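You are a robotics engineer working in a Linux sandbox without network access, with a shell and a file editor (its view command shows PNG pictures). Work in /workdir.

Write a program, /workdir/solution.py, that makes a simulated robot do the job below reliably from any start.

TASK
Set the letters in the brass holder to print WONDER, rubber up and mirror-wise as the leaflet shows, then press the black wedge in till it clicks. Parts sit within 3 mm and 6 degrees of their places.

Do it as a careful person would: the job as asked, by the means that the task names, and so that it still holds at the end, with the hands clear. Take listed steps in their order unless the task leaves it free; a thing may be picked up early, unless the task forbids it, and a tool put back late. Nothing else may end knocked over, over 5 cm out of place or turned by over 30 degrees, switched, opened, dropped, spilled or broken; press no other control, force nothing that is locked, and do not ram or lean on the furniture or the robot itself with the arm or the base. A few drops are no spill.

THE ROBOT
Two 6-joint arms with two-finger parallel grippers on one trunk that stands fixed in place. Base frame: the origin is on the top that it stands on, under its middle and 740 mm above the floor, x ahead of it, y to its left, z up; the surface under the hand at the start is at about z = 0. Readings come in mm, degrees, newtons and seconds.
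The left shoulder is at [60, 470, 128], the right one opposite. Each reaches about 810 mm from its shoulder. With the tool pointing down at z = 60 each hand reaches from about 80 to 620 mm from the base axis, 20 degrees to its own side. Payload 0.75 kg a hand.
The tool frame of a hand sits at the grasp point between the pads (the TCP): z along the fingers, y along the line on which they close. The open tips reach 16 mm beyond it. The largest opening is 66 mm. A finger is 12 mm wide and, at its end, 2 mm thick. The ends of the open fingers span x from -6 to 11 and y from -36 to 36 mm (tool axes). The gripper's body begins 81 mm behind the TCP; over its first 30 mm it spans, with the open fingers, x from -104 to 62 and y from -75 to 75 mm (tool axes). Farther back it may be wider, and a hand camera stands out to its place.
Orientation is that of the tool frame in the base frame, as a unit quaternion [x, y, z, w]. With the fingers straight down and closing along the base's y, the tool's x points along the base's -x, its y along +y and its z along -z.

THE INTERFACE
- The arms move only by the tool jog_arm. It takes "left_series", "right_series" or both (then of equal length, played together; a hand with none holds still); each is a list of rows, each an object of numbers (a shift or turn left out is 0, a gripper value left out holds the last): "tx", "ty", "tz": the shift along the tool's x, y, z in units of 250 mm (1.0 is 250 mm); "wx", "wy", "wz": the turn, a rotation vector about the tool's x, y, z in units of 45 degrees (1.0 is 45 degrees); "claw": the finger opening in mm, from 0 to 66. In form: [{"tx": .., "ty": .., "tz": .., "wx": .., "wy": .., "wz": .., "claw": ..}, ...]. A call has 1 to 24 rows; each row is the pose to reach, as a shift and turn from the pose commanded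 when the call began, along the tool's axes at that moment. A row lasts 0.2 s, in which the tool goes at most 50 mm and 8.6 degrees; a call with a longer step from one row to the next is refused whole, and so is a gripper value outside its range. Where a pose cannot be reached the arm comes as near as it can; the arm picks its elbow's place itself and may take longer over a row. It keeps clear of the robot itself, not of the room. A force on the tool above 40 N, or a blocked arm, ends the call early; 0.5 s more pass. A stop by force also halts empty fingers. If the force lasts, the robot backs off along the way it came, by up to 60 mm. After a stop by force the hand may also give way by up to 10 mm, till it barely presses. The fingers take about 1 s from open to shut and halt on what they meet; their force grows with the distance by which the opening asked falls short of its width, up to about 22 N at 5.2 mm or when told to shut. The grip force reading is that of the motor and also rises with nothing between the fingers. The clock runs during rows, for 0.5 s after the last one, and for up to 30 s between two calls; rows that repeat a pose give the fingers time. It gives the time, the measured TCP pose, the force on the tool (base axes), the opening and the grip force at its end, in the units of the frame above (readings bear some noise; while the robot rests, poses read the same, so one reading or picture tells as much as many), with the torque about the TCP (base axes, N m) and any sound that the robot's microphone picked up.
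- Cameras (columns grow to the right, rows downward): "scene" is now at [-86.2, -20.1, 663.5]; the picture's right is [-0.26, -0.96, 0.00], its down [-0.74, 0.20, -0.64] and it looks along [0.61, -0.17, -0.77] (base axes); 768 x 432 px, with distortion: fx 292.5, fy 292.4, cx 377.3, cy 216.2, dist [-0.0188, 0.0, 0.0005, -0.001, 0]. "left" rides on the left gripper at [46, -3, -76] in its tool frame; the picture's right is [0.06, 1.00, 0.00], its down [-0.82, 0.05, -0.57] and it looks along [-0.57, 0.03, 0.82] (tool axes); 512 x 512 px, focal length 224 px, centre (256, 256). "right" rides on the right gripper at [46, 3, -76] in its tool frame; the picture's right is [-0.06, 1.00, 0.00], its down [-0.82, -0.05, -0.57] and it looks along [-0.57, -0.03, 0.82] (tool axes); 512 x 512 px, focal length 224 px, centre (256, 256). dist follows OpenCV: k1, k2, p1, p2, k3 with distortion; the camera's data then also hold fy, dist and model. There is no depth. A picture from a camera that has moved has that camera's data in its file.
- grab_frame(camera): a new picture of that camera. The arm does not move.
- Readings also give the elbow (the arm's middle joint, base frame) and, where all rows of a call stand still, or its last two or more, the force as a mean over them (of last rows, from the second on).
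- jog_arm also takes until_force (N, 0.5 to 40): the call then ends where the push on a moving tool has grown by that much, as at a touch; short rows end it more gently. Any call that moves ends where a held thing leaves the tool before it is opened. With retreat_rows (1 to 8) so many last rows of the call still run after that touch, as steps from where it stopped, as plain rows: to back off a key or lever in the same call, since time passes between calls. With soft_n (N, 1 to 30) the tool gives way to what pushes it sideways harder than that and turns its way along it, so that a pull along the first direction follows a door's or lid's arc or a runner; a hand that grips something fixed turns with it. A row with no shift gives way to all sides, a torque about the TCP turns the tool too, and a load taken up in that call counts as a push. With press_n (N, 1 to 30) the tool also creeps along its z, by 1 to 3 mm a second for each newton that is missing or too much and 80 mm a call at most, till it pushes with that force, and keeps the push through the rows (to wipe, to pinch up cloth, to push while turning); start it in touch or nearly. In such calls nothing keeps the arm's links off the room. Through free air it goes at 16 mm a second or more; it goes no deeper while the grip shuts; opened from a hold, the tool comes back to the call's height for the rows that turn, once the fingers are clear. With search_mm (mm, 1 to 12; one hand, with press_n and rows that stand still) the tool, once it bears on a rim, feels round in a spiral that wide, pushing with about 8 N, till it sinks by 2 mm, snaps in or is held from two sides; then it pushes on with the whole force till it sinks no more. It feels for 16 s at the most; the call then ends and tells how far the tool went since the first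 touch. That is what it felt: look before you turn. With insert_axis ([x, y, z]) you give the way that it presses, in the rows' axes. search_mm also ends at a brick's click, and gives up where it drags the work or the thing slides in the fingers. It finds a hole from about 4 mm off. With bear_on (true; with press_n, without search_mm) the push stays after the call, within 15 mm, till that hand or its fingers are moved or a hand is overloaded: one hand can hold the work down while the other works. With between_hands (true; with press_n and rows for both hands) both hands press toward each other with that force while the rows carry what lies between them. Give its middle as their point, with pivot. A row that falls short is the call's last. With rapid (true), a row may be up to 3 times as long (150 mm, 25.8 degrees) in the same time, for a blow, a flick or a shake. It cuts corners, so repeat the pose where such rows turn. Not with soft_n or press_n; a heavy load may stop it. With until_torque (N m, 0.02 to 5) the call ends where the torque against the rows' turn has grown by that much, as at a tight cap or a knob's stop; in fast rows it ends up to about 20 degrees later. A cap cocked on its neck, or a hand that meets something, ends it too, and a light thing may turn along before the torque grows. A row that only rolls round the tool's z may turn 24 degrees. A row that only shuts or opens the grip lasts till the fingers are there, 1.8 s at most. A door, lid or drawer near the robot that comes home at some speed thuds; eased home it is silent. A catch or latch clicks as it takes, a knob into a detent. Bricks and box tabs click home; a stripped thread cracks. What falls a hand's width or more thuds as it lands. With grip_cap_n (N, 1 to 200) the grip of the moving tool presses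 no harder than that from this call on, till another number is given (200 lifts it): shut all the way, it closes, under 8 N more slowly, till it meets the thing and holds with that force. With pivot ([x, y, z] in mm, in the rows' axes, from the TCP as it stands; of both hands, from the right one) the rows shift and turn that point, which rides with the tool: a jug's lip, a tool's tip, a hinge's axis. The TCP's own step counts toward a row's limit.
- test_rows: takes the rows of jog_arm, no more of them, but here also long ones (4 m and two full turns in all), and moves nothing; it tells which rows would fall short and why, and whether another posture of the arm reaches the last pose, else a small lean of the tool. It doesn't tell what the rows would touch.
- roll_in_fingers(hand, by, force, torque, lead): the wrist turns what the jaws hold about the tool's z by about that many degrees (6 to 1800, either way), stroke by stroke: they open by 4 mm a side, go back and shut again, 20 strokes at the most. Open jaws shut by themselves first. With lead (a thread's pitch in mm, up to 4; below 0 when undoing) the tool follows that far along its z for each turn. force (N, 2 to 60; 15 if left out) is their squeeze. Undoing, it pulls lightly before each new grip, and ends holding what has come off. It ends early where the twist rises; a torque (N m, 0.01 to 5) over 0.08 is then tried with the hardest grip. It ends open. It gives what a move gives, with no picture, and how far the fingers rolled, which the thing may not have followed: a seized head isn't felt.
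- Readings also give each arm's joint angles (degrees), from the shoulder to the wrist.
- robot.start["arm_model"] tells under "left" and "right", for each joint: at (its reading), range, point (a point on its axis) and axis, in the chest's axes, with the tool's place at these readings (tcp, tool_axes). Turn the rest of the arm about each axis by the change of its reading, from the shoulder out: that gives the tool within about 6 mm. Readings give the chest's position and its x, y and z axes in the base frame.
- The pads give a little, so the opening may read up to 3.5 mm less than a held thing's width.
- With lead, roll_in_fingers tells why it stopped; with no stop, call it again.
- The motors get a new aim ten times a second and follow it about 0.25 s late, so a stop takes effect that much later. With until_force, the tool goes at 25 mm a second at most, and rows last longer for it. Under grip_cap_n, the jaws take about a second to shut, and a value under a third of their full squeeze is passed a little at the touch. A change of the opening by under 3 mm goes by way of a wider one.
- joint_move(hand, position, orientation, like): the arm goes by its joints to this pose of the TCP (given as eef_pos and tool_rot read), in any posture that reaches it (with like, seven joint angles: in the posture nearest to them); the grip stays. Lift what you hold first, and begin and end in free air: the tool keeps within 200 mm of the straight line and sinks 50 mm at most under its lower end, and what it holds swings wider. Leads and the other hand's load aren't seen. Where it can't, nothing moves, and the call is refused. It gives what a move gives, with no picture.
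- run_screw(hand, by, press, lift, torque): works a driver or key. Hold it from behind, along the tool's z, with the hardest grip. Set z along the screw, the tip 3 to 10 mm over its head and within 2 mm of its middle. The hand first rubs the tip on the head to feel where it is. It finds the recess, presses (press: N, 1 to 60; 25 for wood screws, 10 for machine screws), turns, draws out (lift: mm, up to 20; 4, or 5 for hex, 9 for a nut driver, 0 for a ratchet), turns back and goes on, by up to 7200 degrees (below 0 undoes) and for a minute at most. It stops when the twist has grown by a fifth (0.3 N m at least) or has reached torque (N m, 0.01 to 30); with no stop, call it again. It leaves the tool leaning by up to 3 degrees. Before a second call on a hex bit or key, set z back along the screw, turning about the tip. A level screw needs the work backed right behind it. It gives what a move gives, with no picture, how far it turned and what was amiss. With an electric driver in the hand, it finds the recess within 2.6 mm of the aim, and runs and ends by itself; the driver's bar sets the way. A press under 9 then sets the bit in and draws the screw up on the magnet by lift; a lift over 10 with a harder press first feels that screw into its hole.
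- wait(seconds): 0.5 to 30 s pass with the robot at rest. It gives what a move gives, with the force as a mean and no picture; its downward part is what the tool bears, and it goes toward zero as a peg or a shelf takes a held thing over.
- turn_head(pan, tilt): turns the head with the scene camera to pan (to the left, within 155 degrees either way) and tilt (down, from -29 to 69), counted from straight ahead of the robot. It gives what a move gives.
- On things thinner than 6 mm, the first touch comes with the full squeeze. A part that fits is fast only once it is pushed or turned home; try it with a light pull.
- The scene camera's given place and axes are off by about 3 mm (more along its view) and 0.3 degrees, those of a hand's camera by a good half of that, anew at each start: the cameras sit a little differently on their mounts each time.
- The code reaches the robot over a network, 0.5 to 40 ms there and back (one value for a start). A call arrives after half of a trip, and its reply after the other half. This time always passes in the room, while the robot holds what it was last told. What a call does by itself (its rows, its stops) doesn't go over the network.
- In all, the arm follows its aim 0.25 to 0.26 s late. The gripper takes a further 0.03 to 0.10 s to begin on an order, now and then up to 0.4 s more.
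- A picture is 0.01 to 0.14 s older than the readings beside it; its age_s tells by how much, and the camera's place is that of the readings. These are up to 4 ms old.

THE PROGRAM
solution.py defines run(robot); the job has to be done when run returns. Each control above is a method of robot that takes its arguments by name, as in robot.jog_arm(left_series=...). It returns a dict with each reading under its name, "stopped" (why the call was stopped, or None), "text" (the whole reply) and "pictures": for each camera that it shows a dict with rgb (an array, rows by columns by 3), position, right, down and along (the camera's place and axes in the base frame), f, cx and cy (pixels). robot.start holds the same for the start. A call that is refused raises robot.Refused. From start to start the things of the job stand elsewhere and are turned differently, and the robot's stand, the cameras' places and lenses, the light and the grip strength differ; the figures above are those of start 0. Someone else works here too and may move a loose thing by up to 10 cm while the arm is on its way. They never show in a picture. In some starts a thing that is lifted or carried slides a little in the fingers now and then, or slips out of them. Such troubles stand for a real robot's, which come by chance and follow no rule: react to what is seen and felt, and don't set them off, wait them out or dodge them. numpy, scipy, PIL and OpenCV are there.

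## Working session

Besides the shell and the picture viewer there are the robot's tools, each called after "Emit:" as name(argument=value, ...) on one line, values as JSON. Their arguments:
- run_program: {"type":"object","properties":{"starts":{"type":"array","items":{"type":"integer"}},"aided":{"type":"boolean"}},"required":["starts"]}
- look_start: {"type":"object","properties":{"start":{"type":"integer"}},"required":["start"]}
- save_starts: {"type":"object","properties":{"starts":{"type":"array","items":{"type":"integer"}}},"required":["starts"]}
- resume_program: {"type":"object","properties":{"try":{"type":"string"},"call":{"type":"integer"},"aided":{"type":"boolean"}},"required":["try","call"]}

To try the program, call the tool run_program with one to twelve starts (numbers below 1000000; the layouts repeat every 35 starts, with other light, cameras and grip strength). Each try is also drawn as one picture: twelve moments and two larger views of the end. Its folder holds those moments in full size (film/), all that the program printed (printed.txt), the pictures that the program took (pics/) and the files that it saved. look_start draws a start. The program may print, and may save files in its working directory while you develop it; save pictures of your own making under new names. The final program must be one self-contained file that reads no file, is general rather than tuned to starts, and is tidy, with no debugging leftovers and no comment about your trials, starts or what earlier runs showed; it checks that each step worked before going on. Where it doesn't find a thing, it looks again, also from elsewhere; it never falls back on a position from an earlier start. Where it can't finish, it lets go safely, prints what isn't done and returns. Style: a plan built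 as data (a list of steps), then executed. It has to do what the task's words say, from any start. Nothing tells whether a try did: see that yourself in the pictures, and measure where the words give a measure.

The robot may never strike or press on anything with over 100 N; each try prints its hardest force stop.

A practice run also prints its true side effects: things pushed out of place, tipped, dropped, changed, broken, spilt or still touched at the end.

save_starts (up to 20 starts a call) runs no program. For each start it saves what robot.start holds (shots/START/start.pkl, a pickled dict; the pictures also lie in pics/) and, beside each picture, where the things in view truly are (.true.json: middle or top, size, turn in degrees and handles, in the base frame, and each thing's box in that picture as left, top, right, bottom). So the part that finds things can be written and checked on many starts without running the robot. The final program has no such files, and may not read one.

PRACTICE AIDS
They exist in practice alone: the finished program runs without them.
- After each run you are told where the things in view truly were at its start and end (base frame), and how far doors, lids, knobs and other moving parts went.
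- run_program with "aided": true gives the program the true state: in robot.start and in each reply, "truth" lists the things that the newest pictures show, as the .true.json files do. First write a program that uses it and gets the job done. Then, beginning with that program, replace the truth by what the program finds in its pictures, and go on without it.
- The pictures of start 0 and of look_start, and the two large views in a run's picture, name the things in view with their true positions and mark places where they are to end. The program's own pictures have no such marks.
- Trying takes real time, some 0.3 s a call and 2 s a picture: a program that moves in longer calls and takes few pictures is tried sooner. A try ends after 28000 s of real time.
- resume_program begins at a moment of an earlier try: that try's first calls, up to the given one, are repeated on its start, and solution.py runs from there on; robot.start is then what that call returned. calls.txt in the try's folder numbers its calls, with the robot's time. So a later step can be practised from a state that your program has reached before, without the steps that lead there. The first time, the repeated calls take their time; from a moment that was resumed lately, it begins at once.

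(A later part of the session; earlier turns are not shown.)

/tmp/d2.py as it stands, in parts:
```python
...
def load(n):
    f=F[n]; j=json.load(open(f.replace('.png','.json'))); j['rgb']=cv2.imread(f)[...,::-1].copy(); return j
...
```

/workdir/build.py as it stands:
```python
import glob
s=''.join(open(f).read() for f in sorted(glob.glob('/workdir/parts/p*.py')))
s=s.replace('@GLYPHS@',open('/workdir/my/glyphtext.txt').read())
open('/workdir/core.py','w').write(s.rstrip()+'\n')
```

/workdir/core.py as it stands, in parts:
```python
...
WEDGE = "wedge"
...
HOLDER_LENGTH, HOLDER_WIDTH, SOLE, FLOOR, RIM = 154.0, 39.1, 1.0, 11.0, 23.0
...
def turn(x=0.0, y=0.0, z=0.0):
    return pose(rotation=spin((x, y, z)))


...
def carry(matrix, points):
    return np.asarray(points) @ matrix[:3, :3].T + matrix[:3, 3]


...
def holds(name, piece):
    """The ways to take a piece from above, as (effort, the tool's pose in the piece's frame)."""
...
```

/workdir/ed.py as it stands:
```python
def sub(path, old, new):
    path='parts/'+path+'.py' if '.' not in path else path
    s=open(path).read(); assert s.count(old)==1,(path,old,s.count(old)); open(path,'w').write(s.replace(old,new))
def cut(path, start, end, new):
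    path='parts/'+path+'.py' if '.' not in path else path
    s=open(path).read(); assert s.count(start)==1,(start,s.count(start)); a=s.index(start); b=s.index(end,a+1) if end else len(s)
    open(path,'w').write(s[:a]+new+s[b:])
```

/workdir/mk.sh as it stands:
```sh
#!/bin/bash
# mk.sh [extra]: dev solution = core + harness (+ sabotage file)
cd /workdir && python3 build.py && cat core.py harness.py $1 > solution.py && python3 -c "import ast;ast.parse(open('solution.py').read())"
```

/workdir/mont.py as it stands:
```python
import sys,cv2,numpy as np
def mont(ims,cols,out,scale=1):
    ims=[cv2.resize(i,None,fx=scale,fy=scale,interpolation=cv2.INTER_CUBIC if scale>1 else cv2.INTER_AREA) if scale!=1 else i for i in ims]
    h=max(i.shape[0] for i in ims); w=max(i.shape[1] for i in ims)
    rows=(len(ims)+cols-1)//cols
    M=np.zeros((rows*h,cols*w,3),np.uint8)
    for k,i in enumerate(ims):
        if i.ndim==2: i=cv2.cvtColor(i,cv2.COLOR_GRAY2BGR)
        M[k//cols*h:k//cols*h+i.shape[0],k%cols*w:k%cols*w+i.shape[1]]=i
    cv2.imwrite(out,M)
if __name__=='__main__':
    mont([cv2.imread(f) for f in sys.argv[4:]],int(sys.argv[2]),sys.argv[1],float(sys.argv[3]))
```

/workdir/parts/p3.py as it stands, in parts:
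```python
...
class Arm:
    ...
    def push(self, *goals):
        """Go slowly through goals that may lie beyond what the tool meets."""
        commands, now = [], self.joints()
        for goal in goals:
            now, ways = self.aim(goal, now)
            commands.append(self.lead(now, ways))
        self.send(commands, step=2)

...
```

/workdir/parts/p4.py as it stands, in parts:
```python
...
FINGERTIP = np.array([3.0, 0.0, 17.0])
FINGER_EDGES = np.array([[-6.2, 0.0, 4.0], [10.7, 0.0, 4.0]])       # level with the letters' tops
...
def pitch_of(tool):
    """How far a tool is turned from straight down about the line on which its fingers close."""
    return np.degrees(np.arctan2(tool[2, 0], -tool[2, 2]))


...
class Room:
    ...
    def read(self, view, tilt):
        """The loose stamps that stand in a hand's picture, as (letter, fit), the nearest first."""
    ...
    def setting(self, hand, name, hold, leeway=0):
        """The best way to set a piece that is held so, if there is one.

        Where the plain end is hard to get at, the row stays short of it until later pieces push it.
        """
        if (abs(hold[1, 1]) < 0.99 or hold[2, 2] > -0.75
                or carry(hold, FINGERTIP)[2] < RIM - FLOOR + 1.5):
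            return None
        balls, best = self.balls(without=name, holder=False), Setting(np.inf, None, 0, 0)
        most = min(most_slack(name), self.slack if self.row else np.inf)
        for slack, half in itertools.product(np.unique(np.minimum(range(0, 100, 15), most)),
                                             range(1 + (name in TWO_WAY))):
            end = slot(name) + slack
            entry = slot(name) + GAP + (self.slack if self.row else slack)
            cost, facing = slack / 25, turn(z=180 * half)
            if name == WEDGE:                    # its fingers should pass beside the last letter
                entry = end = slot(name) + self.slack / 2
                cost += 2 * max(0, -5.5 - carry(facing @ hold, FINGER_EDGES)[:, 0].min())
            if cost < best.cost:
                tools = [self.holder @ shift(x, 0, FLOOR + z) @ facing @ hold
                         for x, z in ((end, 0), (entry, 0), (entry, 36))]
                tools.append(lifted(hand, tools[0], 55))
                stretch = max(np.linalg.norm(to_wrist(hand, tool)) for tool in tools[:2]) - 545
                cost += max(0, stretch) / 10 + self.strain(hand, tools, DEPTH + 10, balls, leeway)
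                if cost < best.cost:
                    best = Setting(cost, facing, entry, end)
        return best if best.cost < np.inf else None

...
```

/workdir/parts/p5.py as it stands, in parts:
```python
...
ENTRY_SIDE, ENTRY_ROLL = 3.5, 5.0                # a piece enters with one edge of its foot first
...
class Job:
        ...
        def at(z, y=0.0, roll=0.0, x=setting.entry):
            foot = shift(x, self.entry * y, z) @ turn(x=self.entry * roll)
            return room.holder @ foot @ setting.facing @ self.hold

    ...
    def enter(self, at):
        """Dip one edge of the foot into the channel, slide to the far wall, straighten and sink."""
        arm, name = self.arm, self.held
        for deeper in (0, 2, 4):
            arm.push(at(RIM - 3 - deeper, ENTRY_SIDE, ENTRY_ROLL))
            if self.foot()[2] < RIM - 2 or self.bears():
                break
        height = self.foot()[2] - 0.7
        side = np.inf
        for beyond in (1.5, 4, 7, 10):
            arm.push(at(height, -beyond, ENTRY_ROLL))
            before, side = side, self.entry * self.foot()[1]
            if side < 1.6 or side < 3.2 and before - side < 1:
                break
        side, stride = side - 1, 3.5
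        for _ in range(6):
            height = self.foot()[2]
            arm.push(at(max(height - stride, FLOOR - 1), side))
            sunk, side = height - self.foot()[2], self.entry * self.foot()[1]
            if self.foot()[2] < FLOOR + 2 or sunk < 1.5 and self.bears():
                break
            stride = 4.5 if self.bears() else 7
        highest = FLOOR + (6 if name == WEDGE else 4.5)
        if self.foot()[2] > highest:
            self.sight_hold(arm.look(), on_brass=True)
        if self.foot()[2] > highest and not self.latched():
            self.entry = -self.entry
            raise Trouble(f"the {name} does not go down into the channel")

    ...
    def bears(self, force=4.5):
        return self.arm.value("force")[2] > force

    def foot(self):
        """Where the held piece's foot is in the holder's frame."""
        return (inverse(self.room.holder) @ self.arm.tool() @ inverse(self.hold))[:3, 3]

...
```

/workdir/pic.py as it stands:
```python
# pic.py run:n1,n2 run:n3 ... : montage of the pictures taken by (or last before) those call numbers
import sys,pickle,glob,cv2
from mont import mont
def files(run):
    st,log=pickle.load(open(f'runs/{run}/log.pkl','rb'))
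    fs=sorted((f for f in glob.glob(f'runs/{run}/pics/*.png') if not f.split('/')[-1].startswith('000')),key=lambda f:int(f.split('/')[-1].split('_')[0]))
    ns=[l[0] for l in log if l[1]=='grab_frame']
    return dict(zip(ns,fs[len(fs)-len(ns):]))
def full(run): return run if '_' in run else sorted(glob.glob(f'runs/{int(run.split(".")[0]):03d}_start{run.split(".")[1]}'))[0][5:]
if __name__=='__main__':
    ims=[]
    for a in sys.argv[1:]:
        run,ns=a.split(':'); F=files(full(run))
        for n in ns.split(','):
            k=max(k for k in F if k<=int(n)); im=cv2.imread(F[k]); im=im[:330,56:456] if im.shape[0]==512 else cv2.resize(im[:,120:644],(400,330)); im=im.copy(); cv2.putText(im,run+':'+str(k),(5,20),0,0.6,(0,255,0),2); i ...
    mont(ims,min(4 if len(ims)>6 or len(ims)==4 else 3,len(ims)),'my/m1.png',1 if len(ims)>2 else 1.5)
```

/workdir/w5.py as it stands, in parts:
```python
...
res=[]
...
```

View /workdir/my/m1.png

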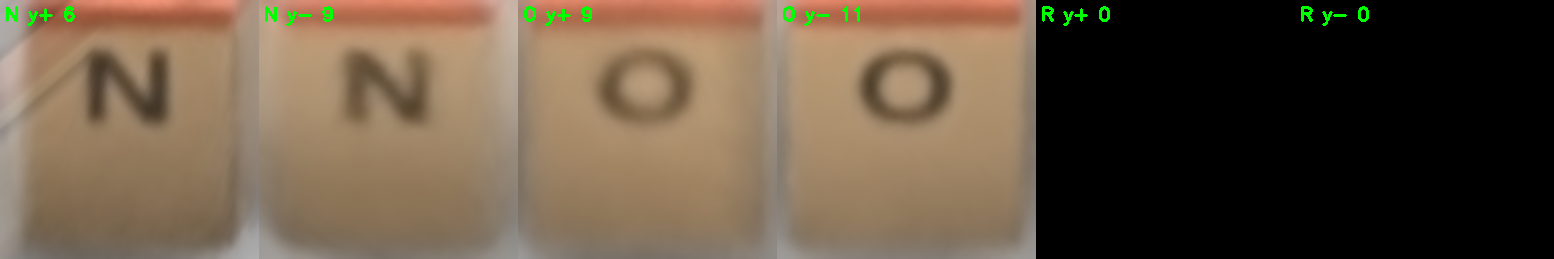

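```bash
cd /workdir && for s in 109 110 112 113; do echo "== $s"; grep -B12 "does not go down" runs/034_start$s/res.txt | grep -v "  fit" | cut -c1-170; done
```

```text
== 109
186   267   study -> wedge(430,-309,10) S(337,-411,88) A(268,-23,-91) strangers [] off [ 1.3 -0.3 -0.3 -4.  -0.4 -1.8]
186   267   sight_piece -> [ 430.6 -309.5   -1.1] [-0.   0.  10.4] true [ 430. -308.    0.] [  -0.   -0. -169.]
188   269   sight_piece -> [ 430.3 -310.7   -0.8] [ 0.   0.  10.2] true [ 430. -308.    0.] [  -0.   -0. -169.]
191   274   take -> wedge True w 20.9
192   274     SLID [-1.7 -0.   0.3] [-0.   0.4 -0.2] {}
192   274  pick -> wedge right w 20.9 direct 1 hold [-3.8 -0.  32.7] pitch 13
192   274  insert wedge cost 4.1 slack 0 entry 0
194   278   sight_holder -> piece [41.6 -6.8 62.2] [   0.1    0.2 -179.4] TRUE wedge dxyz [39.5 -7.4 62. ] yaw 0 tilt 1
197   281   sight_holder -> piece [ 1.2  2.5 30.4] [ -0.4  -7.8 179.6] TRUE wedge dxyz [-0.8  1.1 28. ] yaw 0 tilt 5
200   285     push piece [ 0.9  1.6 23.3] [  -0.5    7.  -179.6] F [ 2.7 -0.1 11.3] w 20.9
201   287     push piece [ 0.9  1.3 22.3] [ -0.2  -8.5 179.7] F [1.9 4.6 3.9] w 20.9
202   288     push piece [-0.1 -0.8 22.8] [  0.    0.6 179.9] F [ 2.7  0.3 10. ] w 20.9
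203   288   !! insert the wedge does not go down into the channel
== 110
297   363   sight_piece -> [425.2  -8.8  -3. ] [   0.    -0.  -137.7] true [424.  -9.   0.] [  -0.   -0. -138.]
299   366   sight_piece -> [425.5  -8.7  -3.2] [   0.   -0. -138.] true [424.  -9.   0.] [  -0.   -0. -138.]
303   373   take -> W True w 21.0
304   373  pick -> W right w 21.0 direct 1 hold [-0.7 -0.1 31.8] pitch -13
304   373  insert W cost 0.0 slack 0 entry 7
306   375   sight_holder -> piece [-38.3  -0.3  65. ] [0.5 0.4 0.3] TRUE W dxyz [-39.9   2.4  65. ] yaw 1 tilt 1
310   380   sight_holder -> piece [ 5.9  4.6 29.8] [5.3 0.3 0.3] TRUE W dxyz [ 4.6  3.9 29. ] yaw 0 tilt 5
313   384     push piece [ 6.7  3.3 21.7] [ 5.3  0.9 -0. ] F [-1.  -0.1  6. ] w 21.0
314   385     push piece [ 7.6  1.8 21.8] [ 5.3  0.5 -0.2] F [0.7 0.5 1.1] w 21.0
315   386     push piece [ 6.8 -2.2 21.4] [5.3 0.3 0.1] F [-4.1  2.4  0.3] w 21.0
316   388     push piece [ 4.2 -3.9 22.6] [0.1 0.5 0.3] F [ 5.6 -2.8  5. ] w 21.0
317   388   !! insert the W does not go down into the channel
--
338   421   study -> wedge(306,-83,63) S(289,-407,89) A(215,-17,-89) strangers [] off [-0.   0.   0.  -0.7  0.1 -0.5]
338   421   sight_piece -> [306.4 -83.3  -2.3] [-0.  -0.  63.8] true [306. -83.   0.] [  -0.   -0. -116.]
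341   424   sight_piece -> [306.6 -83.5  -1.9] [-0.  -0.  63.9] true [306. -83.   0.] [  -0.   -0. -116.]
344   429   take -> wedge True w 21.0
345   429  pick -> wedge right w 21.0 direct 1 hold [ 4.7  0.  32. ] pitch 12
345   429  insert wedge cost 2.3 slack 0 entry 0
348   435   sight_holder -> piece [39.7  1.5 57. ] [-0.2  0.2 -0.3] TRUE wedge dxyz [38.3  2.2 58. ] yaw 0 tilt 0
351   438   sight_holder -> piece [ 0.6 -2.  30.1] [-5.1  0.8  0. ] TRUE wedge dxyz [-0.4 -1.1 29. ] yaw 0 tilt 5
354   443     push piece [-0.3 -2.9 25. ] [-4.9  0.6 -0.1] F [ 5.5 -2.1  6.6] w 21.0
355   444     push piece [ 0.   1.6 23.7] [-4.9 -0.1  0.2] F [ 5.4 -2.8  1.8] w 21.0
356   446     push piece [-0.3  4.1 24. ] [0.1 0.4 0. ] F [-1.2  1.1  2.8] w 21.0
357   448     push piece [-0.8  4.4 23.8] [0.7 1.3 0.2] F [ 1.1 -0.2  6.9] w 21.0
358   448   !! insert the wedge does not go down into the channel
--
379   475  pick -> wedge right w 21.0 direct 1 hold [-3.8 -0.  31.9] pitch 12
379   475  insert wedge cost 4.0 slack 0 entry 0
381   477   sight_holder -> piece [42.6 -2.6 63.4] [  0.2  -0.5 179.7] TRUE wedge dxyz [40.8 -2.1 63. ] yaw 0 tilt 0
384   481     settle left 3.4 of 2.0 after 2
385   481   sight_holder -> piece [ 0.5  4.4 33.8] [ -1.4  -7.8 178.5] TRUE wedge dxyz [-1.7  5.1 32. ] yaw 0 tilt 5
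389   486     settle left 1.2 of 1.0 after 4
390   487     push piece [ 0.3  4.9 26.4] [  1.5  -8.3 179.6] F [ 3.6 -1.  10.6] w 21.0
391   489     push piece [ 0.6  3.9 26.4] [  1.1  -8.3 179.2] F [-1.   1.5  5. ] w 21.0
392   490     push piece [ 2.4 -1.  25.9] [ -0.3  -7.9 179.4] F [ 1.8 -0.2  0.1] w 21.0
393   492     push piece [ 0.3 -4.2 25.9] [  -0.     0.1 -179.9] F [12.2 -5.3  7.9] w 21.0
394   492   !! insert the wedge does not go down into the channel
== 112
436   677   sight_piece -> [290.3 -86.9  -3.5] [-0.  -0.  89.7] true [288. -86.   0.] [  0.   0. -90.]
439   681   sight_piece -> [290.2 -86.1  -3.2] [ 0.   0.  90.1] true [288. -86.   0.] [  0.   0. -90.]
443   688   take -> wedge True w 20.9
444   688     SLID [2.2 0.  0.3] [ 0. -1. -0.] {}
444   688  pick -> wedge left w 20.9 direct 1 hold [ 3.9  0.  32.1] pitch 13
444   688  insert wedge cost 4.5 slack 1 entry 1
446   691   sight_holder -> piece [45.6 -1.2 66.7] [-0.6 -0.5  0.5] TRUE wedge dxyz [44.3 -2.  66. ] yaw 0 tilt 0
449   695   sight_holder -> piece [ 2.   3.1 29.1] [ 4.9 -0.  -0.1] TRUE wedge dxyz [ 0.3  2.  28. ] yaw -1 tilt 5
452   698     push piece [ 2.1  1.3 23.5] [ 4.  -0.6  0.1] F [ 3.3 -3.9  6.2] w 20.9
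453   700     push piece [ 2.3 -0.9 23.7] [ 5.2 -0.   0.1] F [-3.4  4.5  1.7] w 20.9
454   701     push piece [ 2.  -1.6 23.2] [ 0.  -0.4  0.2] F [ 2.7 -3.1  2.1] w 20.9
455   703     push piece [ 3.9 -1.8 22.9] [-0.9 -0.8  0.1] F [ 3.6 -1.7  9. ] w 20.9
456   703   !! insert the wedge does not go down into the channel
== 113
127   196   sight_piece -> [ 412.4 -254.1   -3.6] [ 0.   0.  70.8] true [ 413. -249.    0.] [  -0.   -0. -110.]
129   199   sight_piece -> [ 412.8 -253.7   -3.5] [-0.   0.  70.9] true [ 413. -249.    0.] [  -0.   -0. -110.]
132   204   take -> O True w 20.7
133   204     SLID [2.  0.2 0.2] [ 0.2 -0.2 -0.2] {}
133   204  pick -> O right w 20.7 direct 1 hold [-5.6 -0.1 33.5] pitch -0
133   204  insert O cost 0.0 slack 0 entry 8
136   211   sight_holder -> piece [22.2  0.3 66.6] [ -1.4  -0.1 179.7] TRUE O dxyz [19.4  0.7 68. ] yaw 0 tilt 2
139   214   sight_holder -> piece [ 7.   3.1 29.3] [ -1.6  -7.8 179.8] TRUE O dxyz [ 4.7  2.  30. ] yaw 0 tilt 6
141   217     push piece [ 7.7  3.3 20.5] [   1.3    7.9 -179.2] F [ 1.  -0.   6.5] w 20.7
142   218     push piece [ 6.8 -2.1 20.6] [ -0.7  -7.1 179.8] F [-0.8 -0.1  0.4] w 20.7
143   219     push piece [10.  -4.7 21.5] [ -0.8   0.1 179.9] F [-4.4 -1.2  7.8] w 20.7
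144   219   !! insert the O does not go down into the channel
```

```bash
cd /workdir && cat > h9.py <<'E'
from off import *
import glob
rows=[]
for d in sorted(glob.glob('runs/02[5-7]_*')+glob.glob('runs/03[1-9]_*')):
    try: rec=pickle.load(open(d+'/rec.pkl','rb'))
    except: continue
    L=open(d+'/res.txt').read().splitlines()
    for i,l in enumerate(L):
        if ' insert wedge cost' not in l: continue
        n=int(l.split()[0]); blk=list(itertools.takewhile(lambda x:' insert wedge' not in x and 'recover' not in x,L[i+1:]))
        sh=[x for x in blk if 'sight_holder -> piece' in x]
        if len(sh)<2: continue
        n2=int(sh[1].split()[0]); st=[q for q in rec if q[0]==n2 and q[1]=='sight_holder'][0][4]
        half=abs(float(re.findall(r'\[(.*?)\]',sh[1])[1].split()[2]))>90
        e=carry(turn(z=180*half)@st['hold'],FINGER_EDGES)
        tip=carry(turn(z=180*half)@st['hold'],FINGERTIP)
        ok=any('snap' in x for x in blk); m=re.search(r'dxyz \[(.*?)\]',sh[1])
        est=float(re.findall(r'\[(.*?)\]',sh[1])[0].split()[0])
        rows.append((e[:,0].min(),tip[2],pitch_of(st['hold']),half,ok,est,float(m[1].split()[0]) if m else np.nan,d[5:]))
for r in sorted(rows): print('%.1f tipz %.0f pitch %.0f half %d ok %d est %.1f true %.1f %s'%r)
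E
python3 h9.py
```

```text
-8.1 tipz 17 pitch 12 half 0 ok 1 est 1.1 true -1.4 027_start55
-8.1 tipz 15 pitch 10 half 0 ok 1 est 1.5 true 0.3 034_start112
-7.5 tipz 17 pitch 13 half 1 ok 0 est 1.2 true -0.8 034_start109
-7.5 tipz 17 pitch 14 half 0 ok 0 est -0.8 true 0.4 027_start54
-7.5 tipz 16 pitch 12 half 1 ok 0 est 0.5 true -1.7 034_start110
-7.5 tipz 16 pitch 13 half 0 ok 0 est 2.0 true 0.3 034_start112
-7.4 tipz 15 pitch 10 half 0 ok 1 est -0.8 true 1.6 027_start53
-7.3 tipz 16 pitch 12 half 0 ok 1 est -0.5 true -0.1 026_start45
-7.1 tipz 15 pitch 11 half 1 ok 1 est -0.8 true -1.7 027_start52
-7.1 tipz 18 pitch 12 half 0 ok 1 est -0.2 true 1.0 026_start53
-7.1 tipz 16 pitch 12 half 0 ok 1 est -0.2 true -0.3 034_start109
-7.0 tipz 16 pitch 13 half 0 ok 1 est -0.5 true -1.7 026_start49
-6.9 tipz 19 pitch 12 half 0 ok 1 est 0.8 true 0.7 025_start44
-6.9 tipz 17 pitch 13 half 0 ok 1 est -0.1 true -0.7 034_start79
-6.8 tipz 16 pitch 12 half 0 ok 1 est -0.2 true 0.3 027_start59
-6.7 tipz 15 pitch 13 half 0 ok 1 est 0.2 true -0.7 026_start79
-6.7 tipz 17 pitch 13 half 0 ok 1 est -1.0 true -0.9 025_start38
-6.6 tipz 16 pitch 10 half 0 ok 1 est -0.3 true 0.4 034_start111
-6.5 tipz 16 pitch 12 half 0 ok 1 est -0.2 true -0.7 026_start44
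-6.5 tipz 18 pitch 12 half 1 ok 1 est 0.1 true -0.7 031_start14
-6.5 tipz 15 pitch 11 half 0 ok 0 est 0.6 true -0.4 034_start110
-6.4 tipz 16 pitch 13 half 0 ok 1 est -0.2 true 0.2 025_start42
-6.4 tipz 17 pitch 13 half 1 ok 1 est 0.6 true -1.7 032_start11
-6.3 tipz 17 pitch 0 half 1 ok 1 est -0.3 true -0.7 025_start35
-6.3 tipz 15 pitch 12 half 1 ok 1 est 0.2 true -1.7 025_start41
-6.2 tipz 16 pitch 12 half 1 ok 1 est 1.1 true 1.3 026_start51
-6.2 tipz 16 pitch 14 half 0 ok 1 est 1.5 true -0.8 027_start83
-5.9 tipz 16 pitch 0 half 1 ok 1 est -0.7 true -0.5 025_start39
-5.9 tipz 16 pitch 12 half 0 ok 1 est 1.3 true -0.5 034_start110
-5.8 tipz 18 pitch 13 half 0 ok 1 est 0.6 true 0.3 025_start37
-5.8 tipz 16 pitch 10 half 1 ok 1 est -0.3 true -0.5 034_start106
-5.8 tipz 16 pitch 12 half 1 ok 1 est 0.2 true 0.3 027_start51
-5.8 tipz 16 pitch 12 half 1 ok 1 est 0.2 true -0.2 032_start4
-5.7 tipz 21 pitch 12 half 0 ok 1 est -1.0 true -0.4 025_start32
-5.6 tipz 16 pitch 12 half 0 ok 1 est 1.4 true 1.0 025_start40
-5.5 tipz 16 pitch 12 half 1 ok 1 est 0.7 true 1.6 026_start18
-5.5 tipz 16 pitch 1 half 1 ok 1 est 0.2 true -0.6 034_start105
-5.5 tipz 17 pitch -0 half 1 ok 1 est -0.2 true -0.0 033_start8
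-5.4 tipz 17 pitch 12 half 1 ok 1 est -0.5 true 1.7 025_start36
-5.4 tipz 16 pitch 12 half 0 ok 1 est -0.1 true -1.0 027_start54
-5.4 tipz 18 pitch -24 half 0 ok 1 est -0.9 true -1.1 026_start66
-5.4 tipz 17 pitch 12 half 0 ok 1 est 0.9 true -1.8 034_start113
-5.4 tipz 15 pitch 12 half 0 ok 1 est -0.5 true -0.5 034_start108
-5.3 tipz 15 pitch 11 half 0 ok 1 est -0.9 true -1.0 034_start107
-5.3 tipz 16 pitch 12 half 0 ok 1 est 0.1 true -0.6 026_start50
-5.1 tipz 16 pitch 1 half 1 ok 1 est 1.0 true 1.8 033_start12
-5.0 tipz 20 pitch 0 half 0 ok 1 est 3.0 true 2.3 031_start3
-5.0 tipz 16 pitch 12 half 1 ok 1 est 0.5 true 0.9 025_start18
-5.0 tipz 16 pitch 10 half 0 ok 1 est 0.1 true 1.1 034_start48
-4.9 tipz 15 pitch 1 half 0 ok 1 est -0.3 true -0.8 026_start47
-4.9 tipz 15 pitch 1 half 0 ok 1 est 0.5 true -1.1 027_start57
-4.8 tipz 16 pitch 12 half 0 ok 1 est 0.3 true -1.1 033_start5
-4.5 tipz 16 pitch 12 half 1 ok 1 est 0.8 true 0.9 031_start10
-4.5 tipz 19 pitch 14 half 0 ok 1 est 0.5 true 1.3 032_start7
-4.4 tipz 17 pitch 24 half 0 ok 1 est -0.5 true -0.6 027_start58
-4.2 tipz 20 pitch 11 half 0 ok 0 est 1.6 true 0.2 027_start48
-4.0 tipz 16 pitch 12 half 0 ok 1 est -1.1 true -1.4 034_start114
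-3.4 tipz 17 pitch 0 half 1 ok 1 est 1.8 true 0.4 032_start8
-3.0 tipz 16 pitch 24 half 1 ok 1 est 1.5 true 0.2 026_start46
-2.9 tipz 16 pitch 12 half 1 ok 1 est 0.5 true 0.6 027_start56
-2.7 tipz 17 pitch 15 half 0 ok 1 est -1.0 true 1.1 025_start43
```

```bash
cd /workdir && python3 - <<'E'
from core import *
for effort,hold in holds(WEDGE,np.eye(4)):
    if abs(hold[1,1])>0.99 and effort<5.2 and hold[1,1]>0:
        print('%.1f pitch %.0f tipx %.0f'%(effort,pitch_of(hold),carry(hold,FINGERTIP)[0]),[round(carry(turn(z=180*h)@hold,FINGER_EDGES)[:,0].min(),1) for h in (0,1)])
E
grep -v "push\|  fit" runs/034_start112/res.txt | grep "pick\|put_down\|STOP\|!!\|HEARD\|UNSURE\|insert" | cut -c1-150
```

```text
0.0 pitch -0 tipx 0 [np.float64(-7.7), np.float64(-9.2)]
1.0 pitch -12 tipx 1 [np.float64(-9.0), np.float64(-7.5)]
1.0 pitch 12 tipx -1 [np.float64(-6.1), np.float64(-10.5)]
2.0 pitch -24 tipx 2 [np.float64(-9.9), np.float64(-5.6)]
2.0 pitch -0 tipx -4 [np.float64(-11.7), np.float64(-5.2)]
2.0 pitch -0 tipx 4 [np.float64(-3.7), np.float64(-13.2)]
2.0 pitch 24 tipx -2 [np.float64(-4.2), np.float64(-11.3)]
2.8 pitch 34 tipx -3 [np.float64(-2.5), np.float64(-11.5)]
3.0 pitch -36 tipx 4 [np.float64(-10.3), np.float64(-3.3)]
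3.0 pitch -12 tipx -3 [np.float64(-13.0), np.float64(-3.5)]
3.0 pitch -12 tipx 5 [np.float64(-5.0), np.float64(-11.5)]
3.0 pitch 12 tipx -5 [np.float64(-10.1), np.float64(-6.5)]
3.0 pitch 12 tipx 3 [np.float64(-2.1), np.float64(-14.5)]
4.0 pitch -48 tipx 4 [np.float64(-10.4), np.float64(-1.0)]
4.0 pitch -24 tipx -2 [np.float64(-13.9), np.float64(-1.6)]
4.0 pitch -24 tipx 6 [np.float64(-5.9), np.float64(-9.6)]
4.0 pitch 24 tipx -6 [np.float64(-8.2), np.float64(-7.3)]
4.0 pitch 24 tipx 2 [np.float64(-0.2), np.float64(-15.3)]
4.8 pitch 34 tipx -7 [np.float64(-6.5), np.float64(-7.5)]
4.8 pitch 34 tipx 1 [np.float64(1.5), np.float64(-15.5)]
5.0 pitch -36 tipx -0 [np.float64(-14.3), np.float64(0.7)]
5.0 pitch -36 tipx 8 [np.float64(-6.3), np.float64(-7.3)]
 11    17  pick R
 25    33   !! pick the R is not where it was
 26    35  pick R
 36    46  pick -> R right w 20.9 direct 1 hold [-4.6 -0.2 31.8] pitch 1
 36    46  insert R cost 1.9 slack 0 entry 7
 56    82  pick E
 68   104  pick -> E right w 20.9 direct 1 hold [-1.8 -0.3 33.1] pitch 1
 68   104  insert E cost 2.6 slack 0 entry 10
 71   114   HEARD thud [0.4, 0.2, -0.1] [0.2, 0.4, 0.3]
 71   114   STOP stopped in row 9 (right hand): the held thing left the tool; the commanded pose is now the measured one
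 71   114   !! insert stopped in row 9 (right hand): the held thing left the tool; the commanded pose is now the measured one
 77   124  pick E
 98   165  pick -> E right w 20.9 direct 0 hold [-11.6  -0.   22. ] pitch -53
 98   165  put_down E
127   170   STOP stopped in row 8 (right hand): the held thing left the tool; the commanded pose is now the measured one
127   170   !! put_down stopped in row 8 (right hand): the held thing left the tool; the commanded pose is now the measured one
132   178  pick E
156   224  pick -> E right w 29.9 direct 0 hold [-14.9   1.2  15. ] pitch -153
156   224  put_down E
169   247  put_down -> N(267,-20,64) A(170,-24,-86) S(251,-425,93) wedge(357,-134,4) D(315,-143,-77) O(264,-139,135) W(186,-77,52) E(304,-91,-93,L90) 
169   247  pick E
177   257  pick -> E right w 29.9 direct 0 hold [-15.1   3.2  15.2] pitch 120
177   257  put_down E
189   278  put_down -> N(265,-10,64) S(251,-425,93) wedge(357,-134,4) D(315,-143,-77) O(266,-142,135) W(187,-79,53) A(171,-25,-88) E(306,-66,119,L90) 
189   278  pick E
199   293     HOLD UNSURE {}
199   293  pick -> E right w 20.9 direct 0 hold [-15.2  -0.   18.7] pitch 54
199   293  put_down E
204   298     HOLD UNSURE {}
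215   313  put_down -> N(265,-10,64) S(251,-425,93) wedge(354,-131,-177) D(315,-143,-77) O(266,-142,135) W(187,-79,53) A(171,-25,-88) strangers [(350,
215   313  pick E
230   338  pick -> E left w 20.9 direct 1 hold [ 1.2 -0.1 32.5] pitch 0
230   338  insert E cost 0.5 slack 0 entry 10
251   376  pick D
262   395  pick -> D right w 16.9 direct 0 hold [ 0.3  4.1 31.4] pitch 1
262   395  put_down D
274   412  put_down -> S(251,-425,93) wedge(355,-133,-177) W(187,-79,53) A(171,-25,-88) O(263,-144,135) N(263,-13,65) D(350,-30,-76) strangers []
274   412  pick D
287   433  pick -> D left w 20.9 direct 1 hold [-1.4  0.1 35.5] pitch -0
287   433  insert D cost 0.5 slack 0 entry 8
307   468  pick N
315   478  pick -> N left w 20.9 direct 1 hold [-1.8  0.2 32.2] pitch 0
315   478  insert N cost 0.5 slack 0 entry 8
334   506  pick O
345   523  pick -> O left w 20.9 direct 1 hold [ 5.4  0.1 30.7] pitch 15
345   523  insert O cost 0.5 slack 0 entry 8
366   558  pick W
374   571  pick -> W left w 20.9 direct 1 hold [ 1.3 -0.1 32.6] pitch -0
374   571  insert W cost 0.5 slack 0 entry 8
392   596  pick wedge
406   620  pick -> wedge right w 20.9 direct 0 hold [ 0.2 -0.  32.7] pitch -0
406   620  put_down wedge
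418   641  put_down -> S(251,-425,93) A(169,-20,-89) wedge(290,-90,93) strangers []
418   641  pick wedge
427   657  pick -> None right w 26.8 direct 0 hold None
427   657  pick wedge
444   688  pick -> wedge left w 20.9 direct 1 hold [ 3.9  0.  32.1] pitch 13
444   688  insert wedge cost 4.5 slack 1 entry 1
456   703   !! insert the wedge does not go down into the channel
457   706  put_down wedge
468   722  put_down -> S(251,-425,93) A(169,-20,-89) wedge(290,-90,89) strangers []
468   722  pick wedge
481   738  pick -> wedge left w 20.9 direct 1 hold [ 3.1  0.  31.6] pitch 10
481   738  insert wedge cost 5.7 slack 1 entry 1
501   762   HEARD snap [0.0, 0.1, -0.7] [-1.6, 3.3, 19.2]
502   763   HEARD pop [0.1, 0.2, 0.2] [-0.7, 1.1, 0.0]
504   766   HEARD snap [0.1, -0.1, 0.5] [-1.7, 2.1, 0.5]
```

```bash
cd /workdir && python3 - <<'E'
from ed import *
sub('p4','max(0, -5.5 - carry','max(0, -4.5 - carry')
sub('p5','''        side, stride = side - 1, 3.5
        for _ in range(6):
            height = self.foot()[2]
            arm.push(at(max(height - stride, FLOOR - 1), side))
            sunk, side = height - self.foot()[2], self.entry * self.foot()[1]
            if self.foot()[2] < FLOOR + 2 or sunk < 1.5 and self.bears():
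                break
            stride = 4.5 if self.bears() else 7
''','''        side, roll, stride = side - 1, 0.7 * ENTRY_ROLL, 3.5
        for _ in range(7):
            height = self.foot()[2]
            arm.push(at(max(height - stride, FLOOR - 1), side, roll))
            sunk, side = height - self.foot()[2], self.entry * self.foot()[1]
            if self.foot()[2] < FLOOR + 2 or sunk < 1.5 and self.bears() and not roll:
                break
            roll, stride = 0, 4.5 if self.bears() else 7
''')
E
./mk.sh
```

```text
(no output)
```

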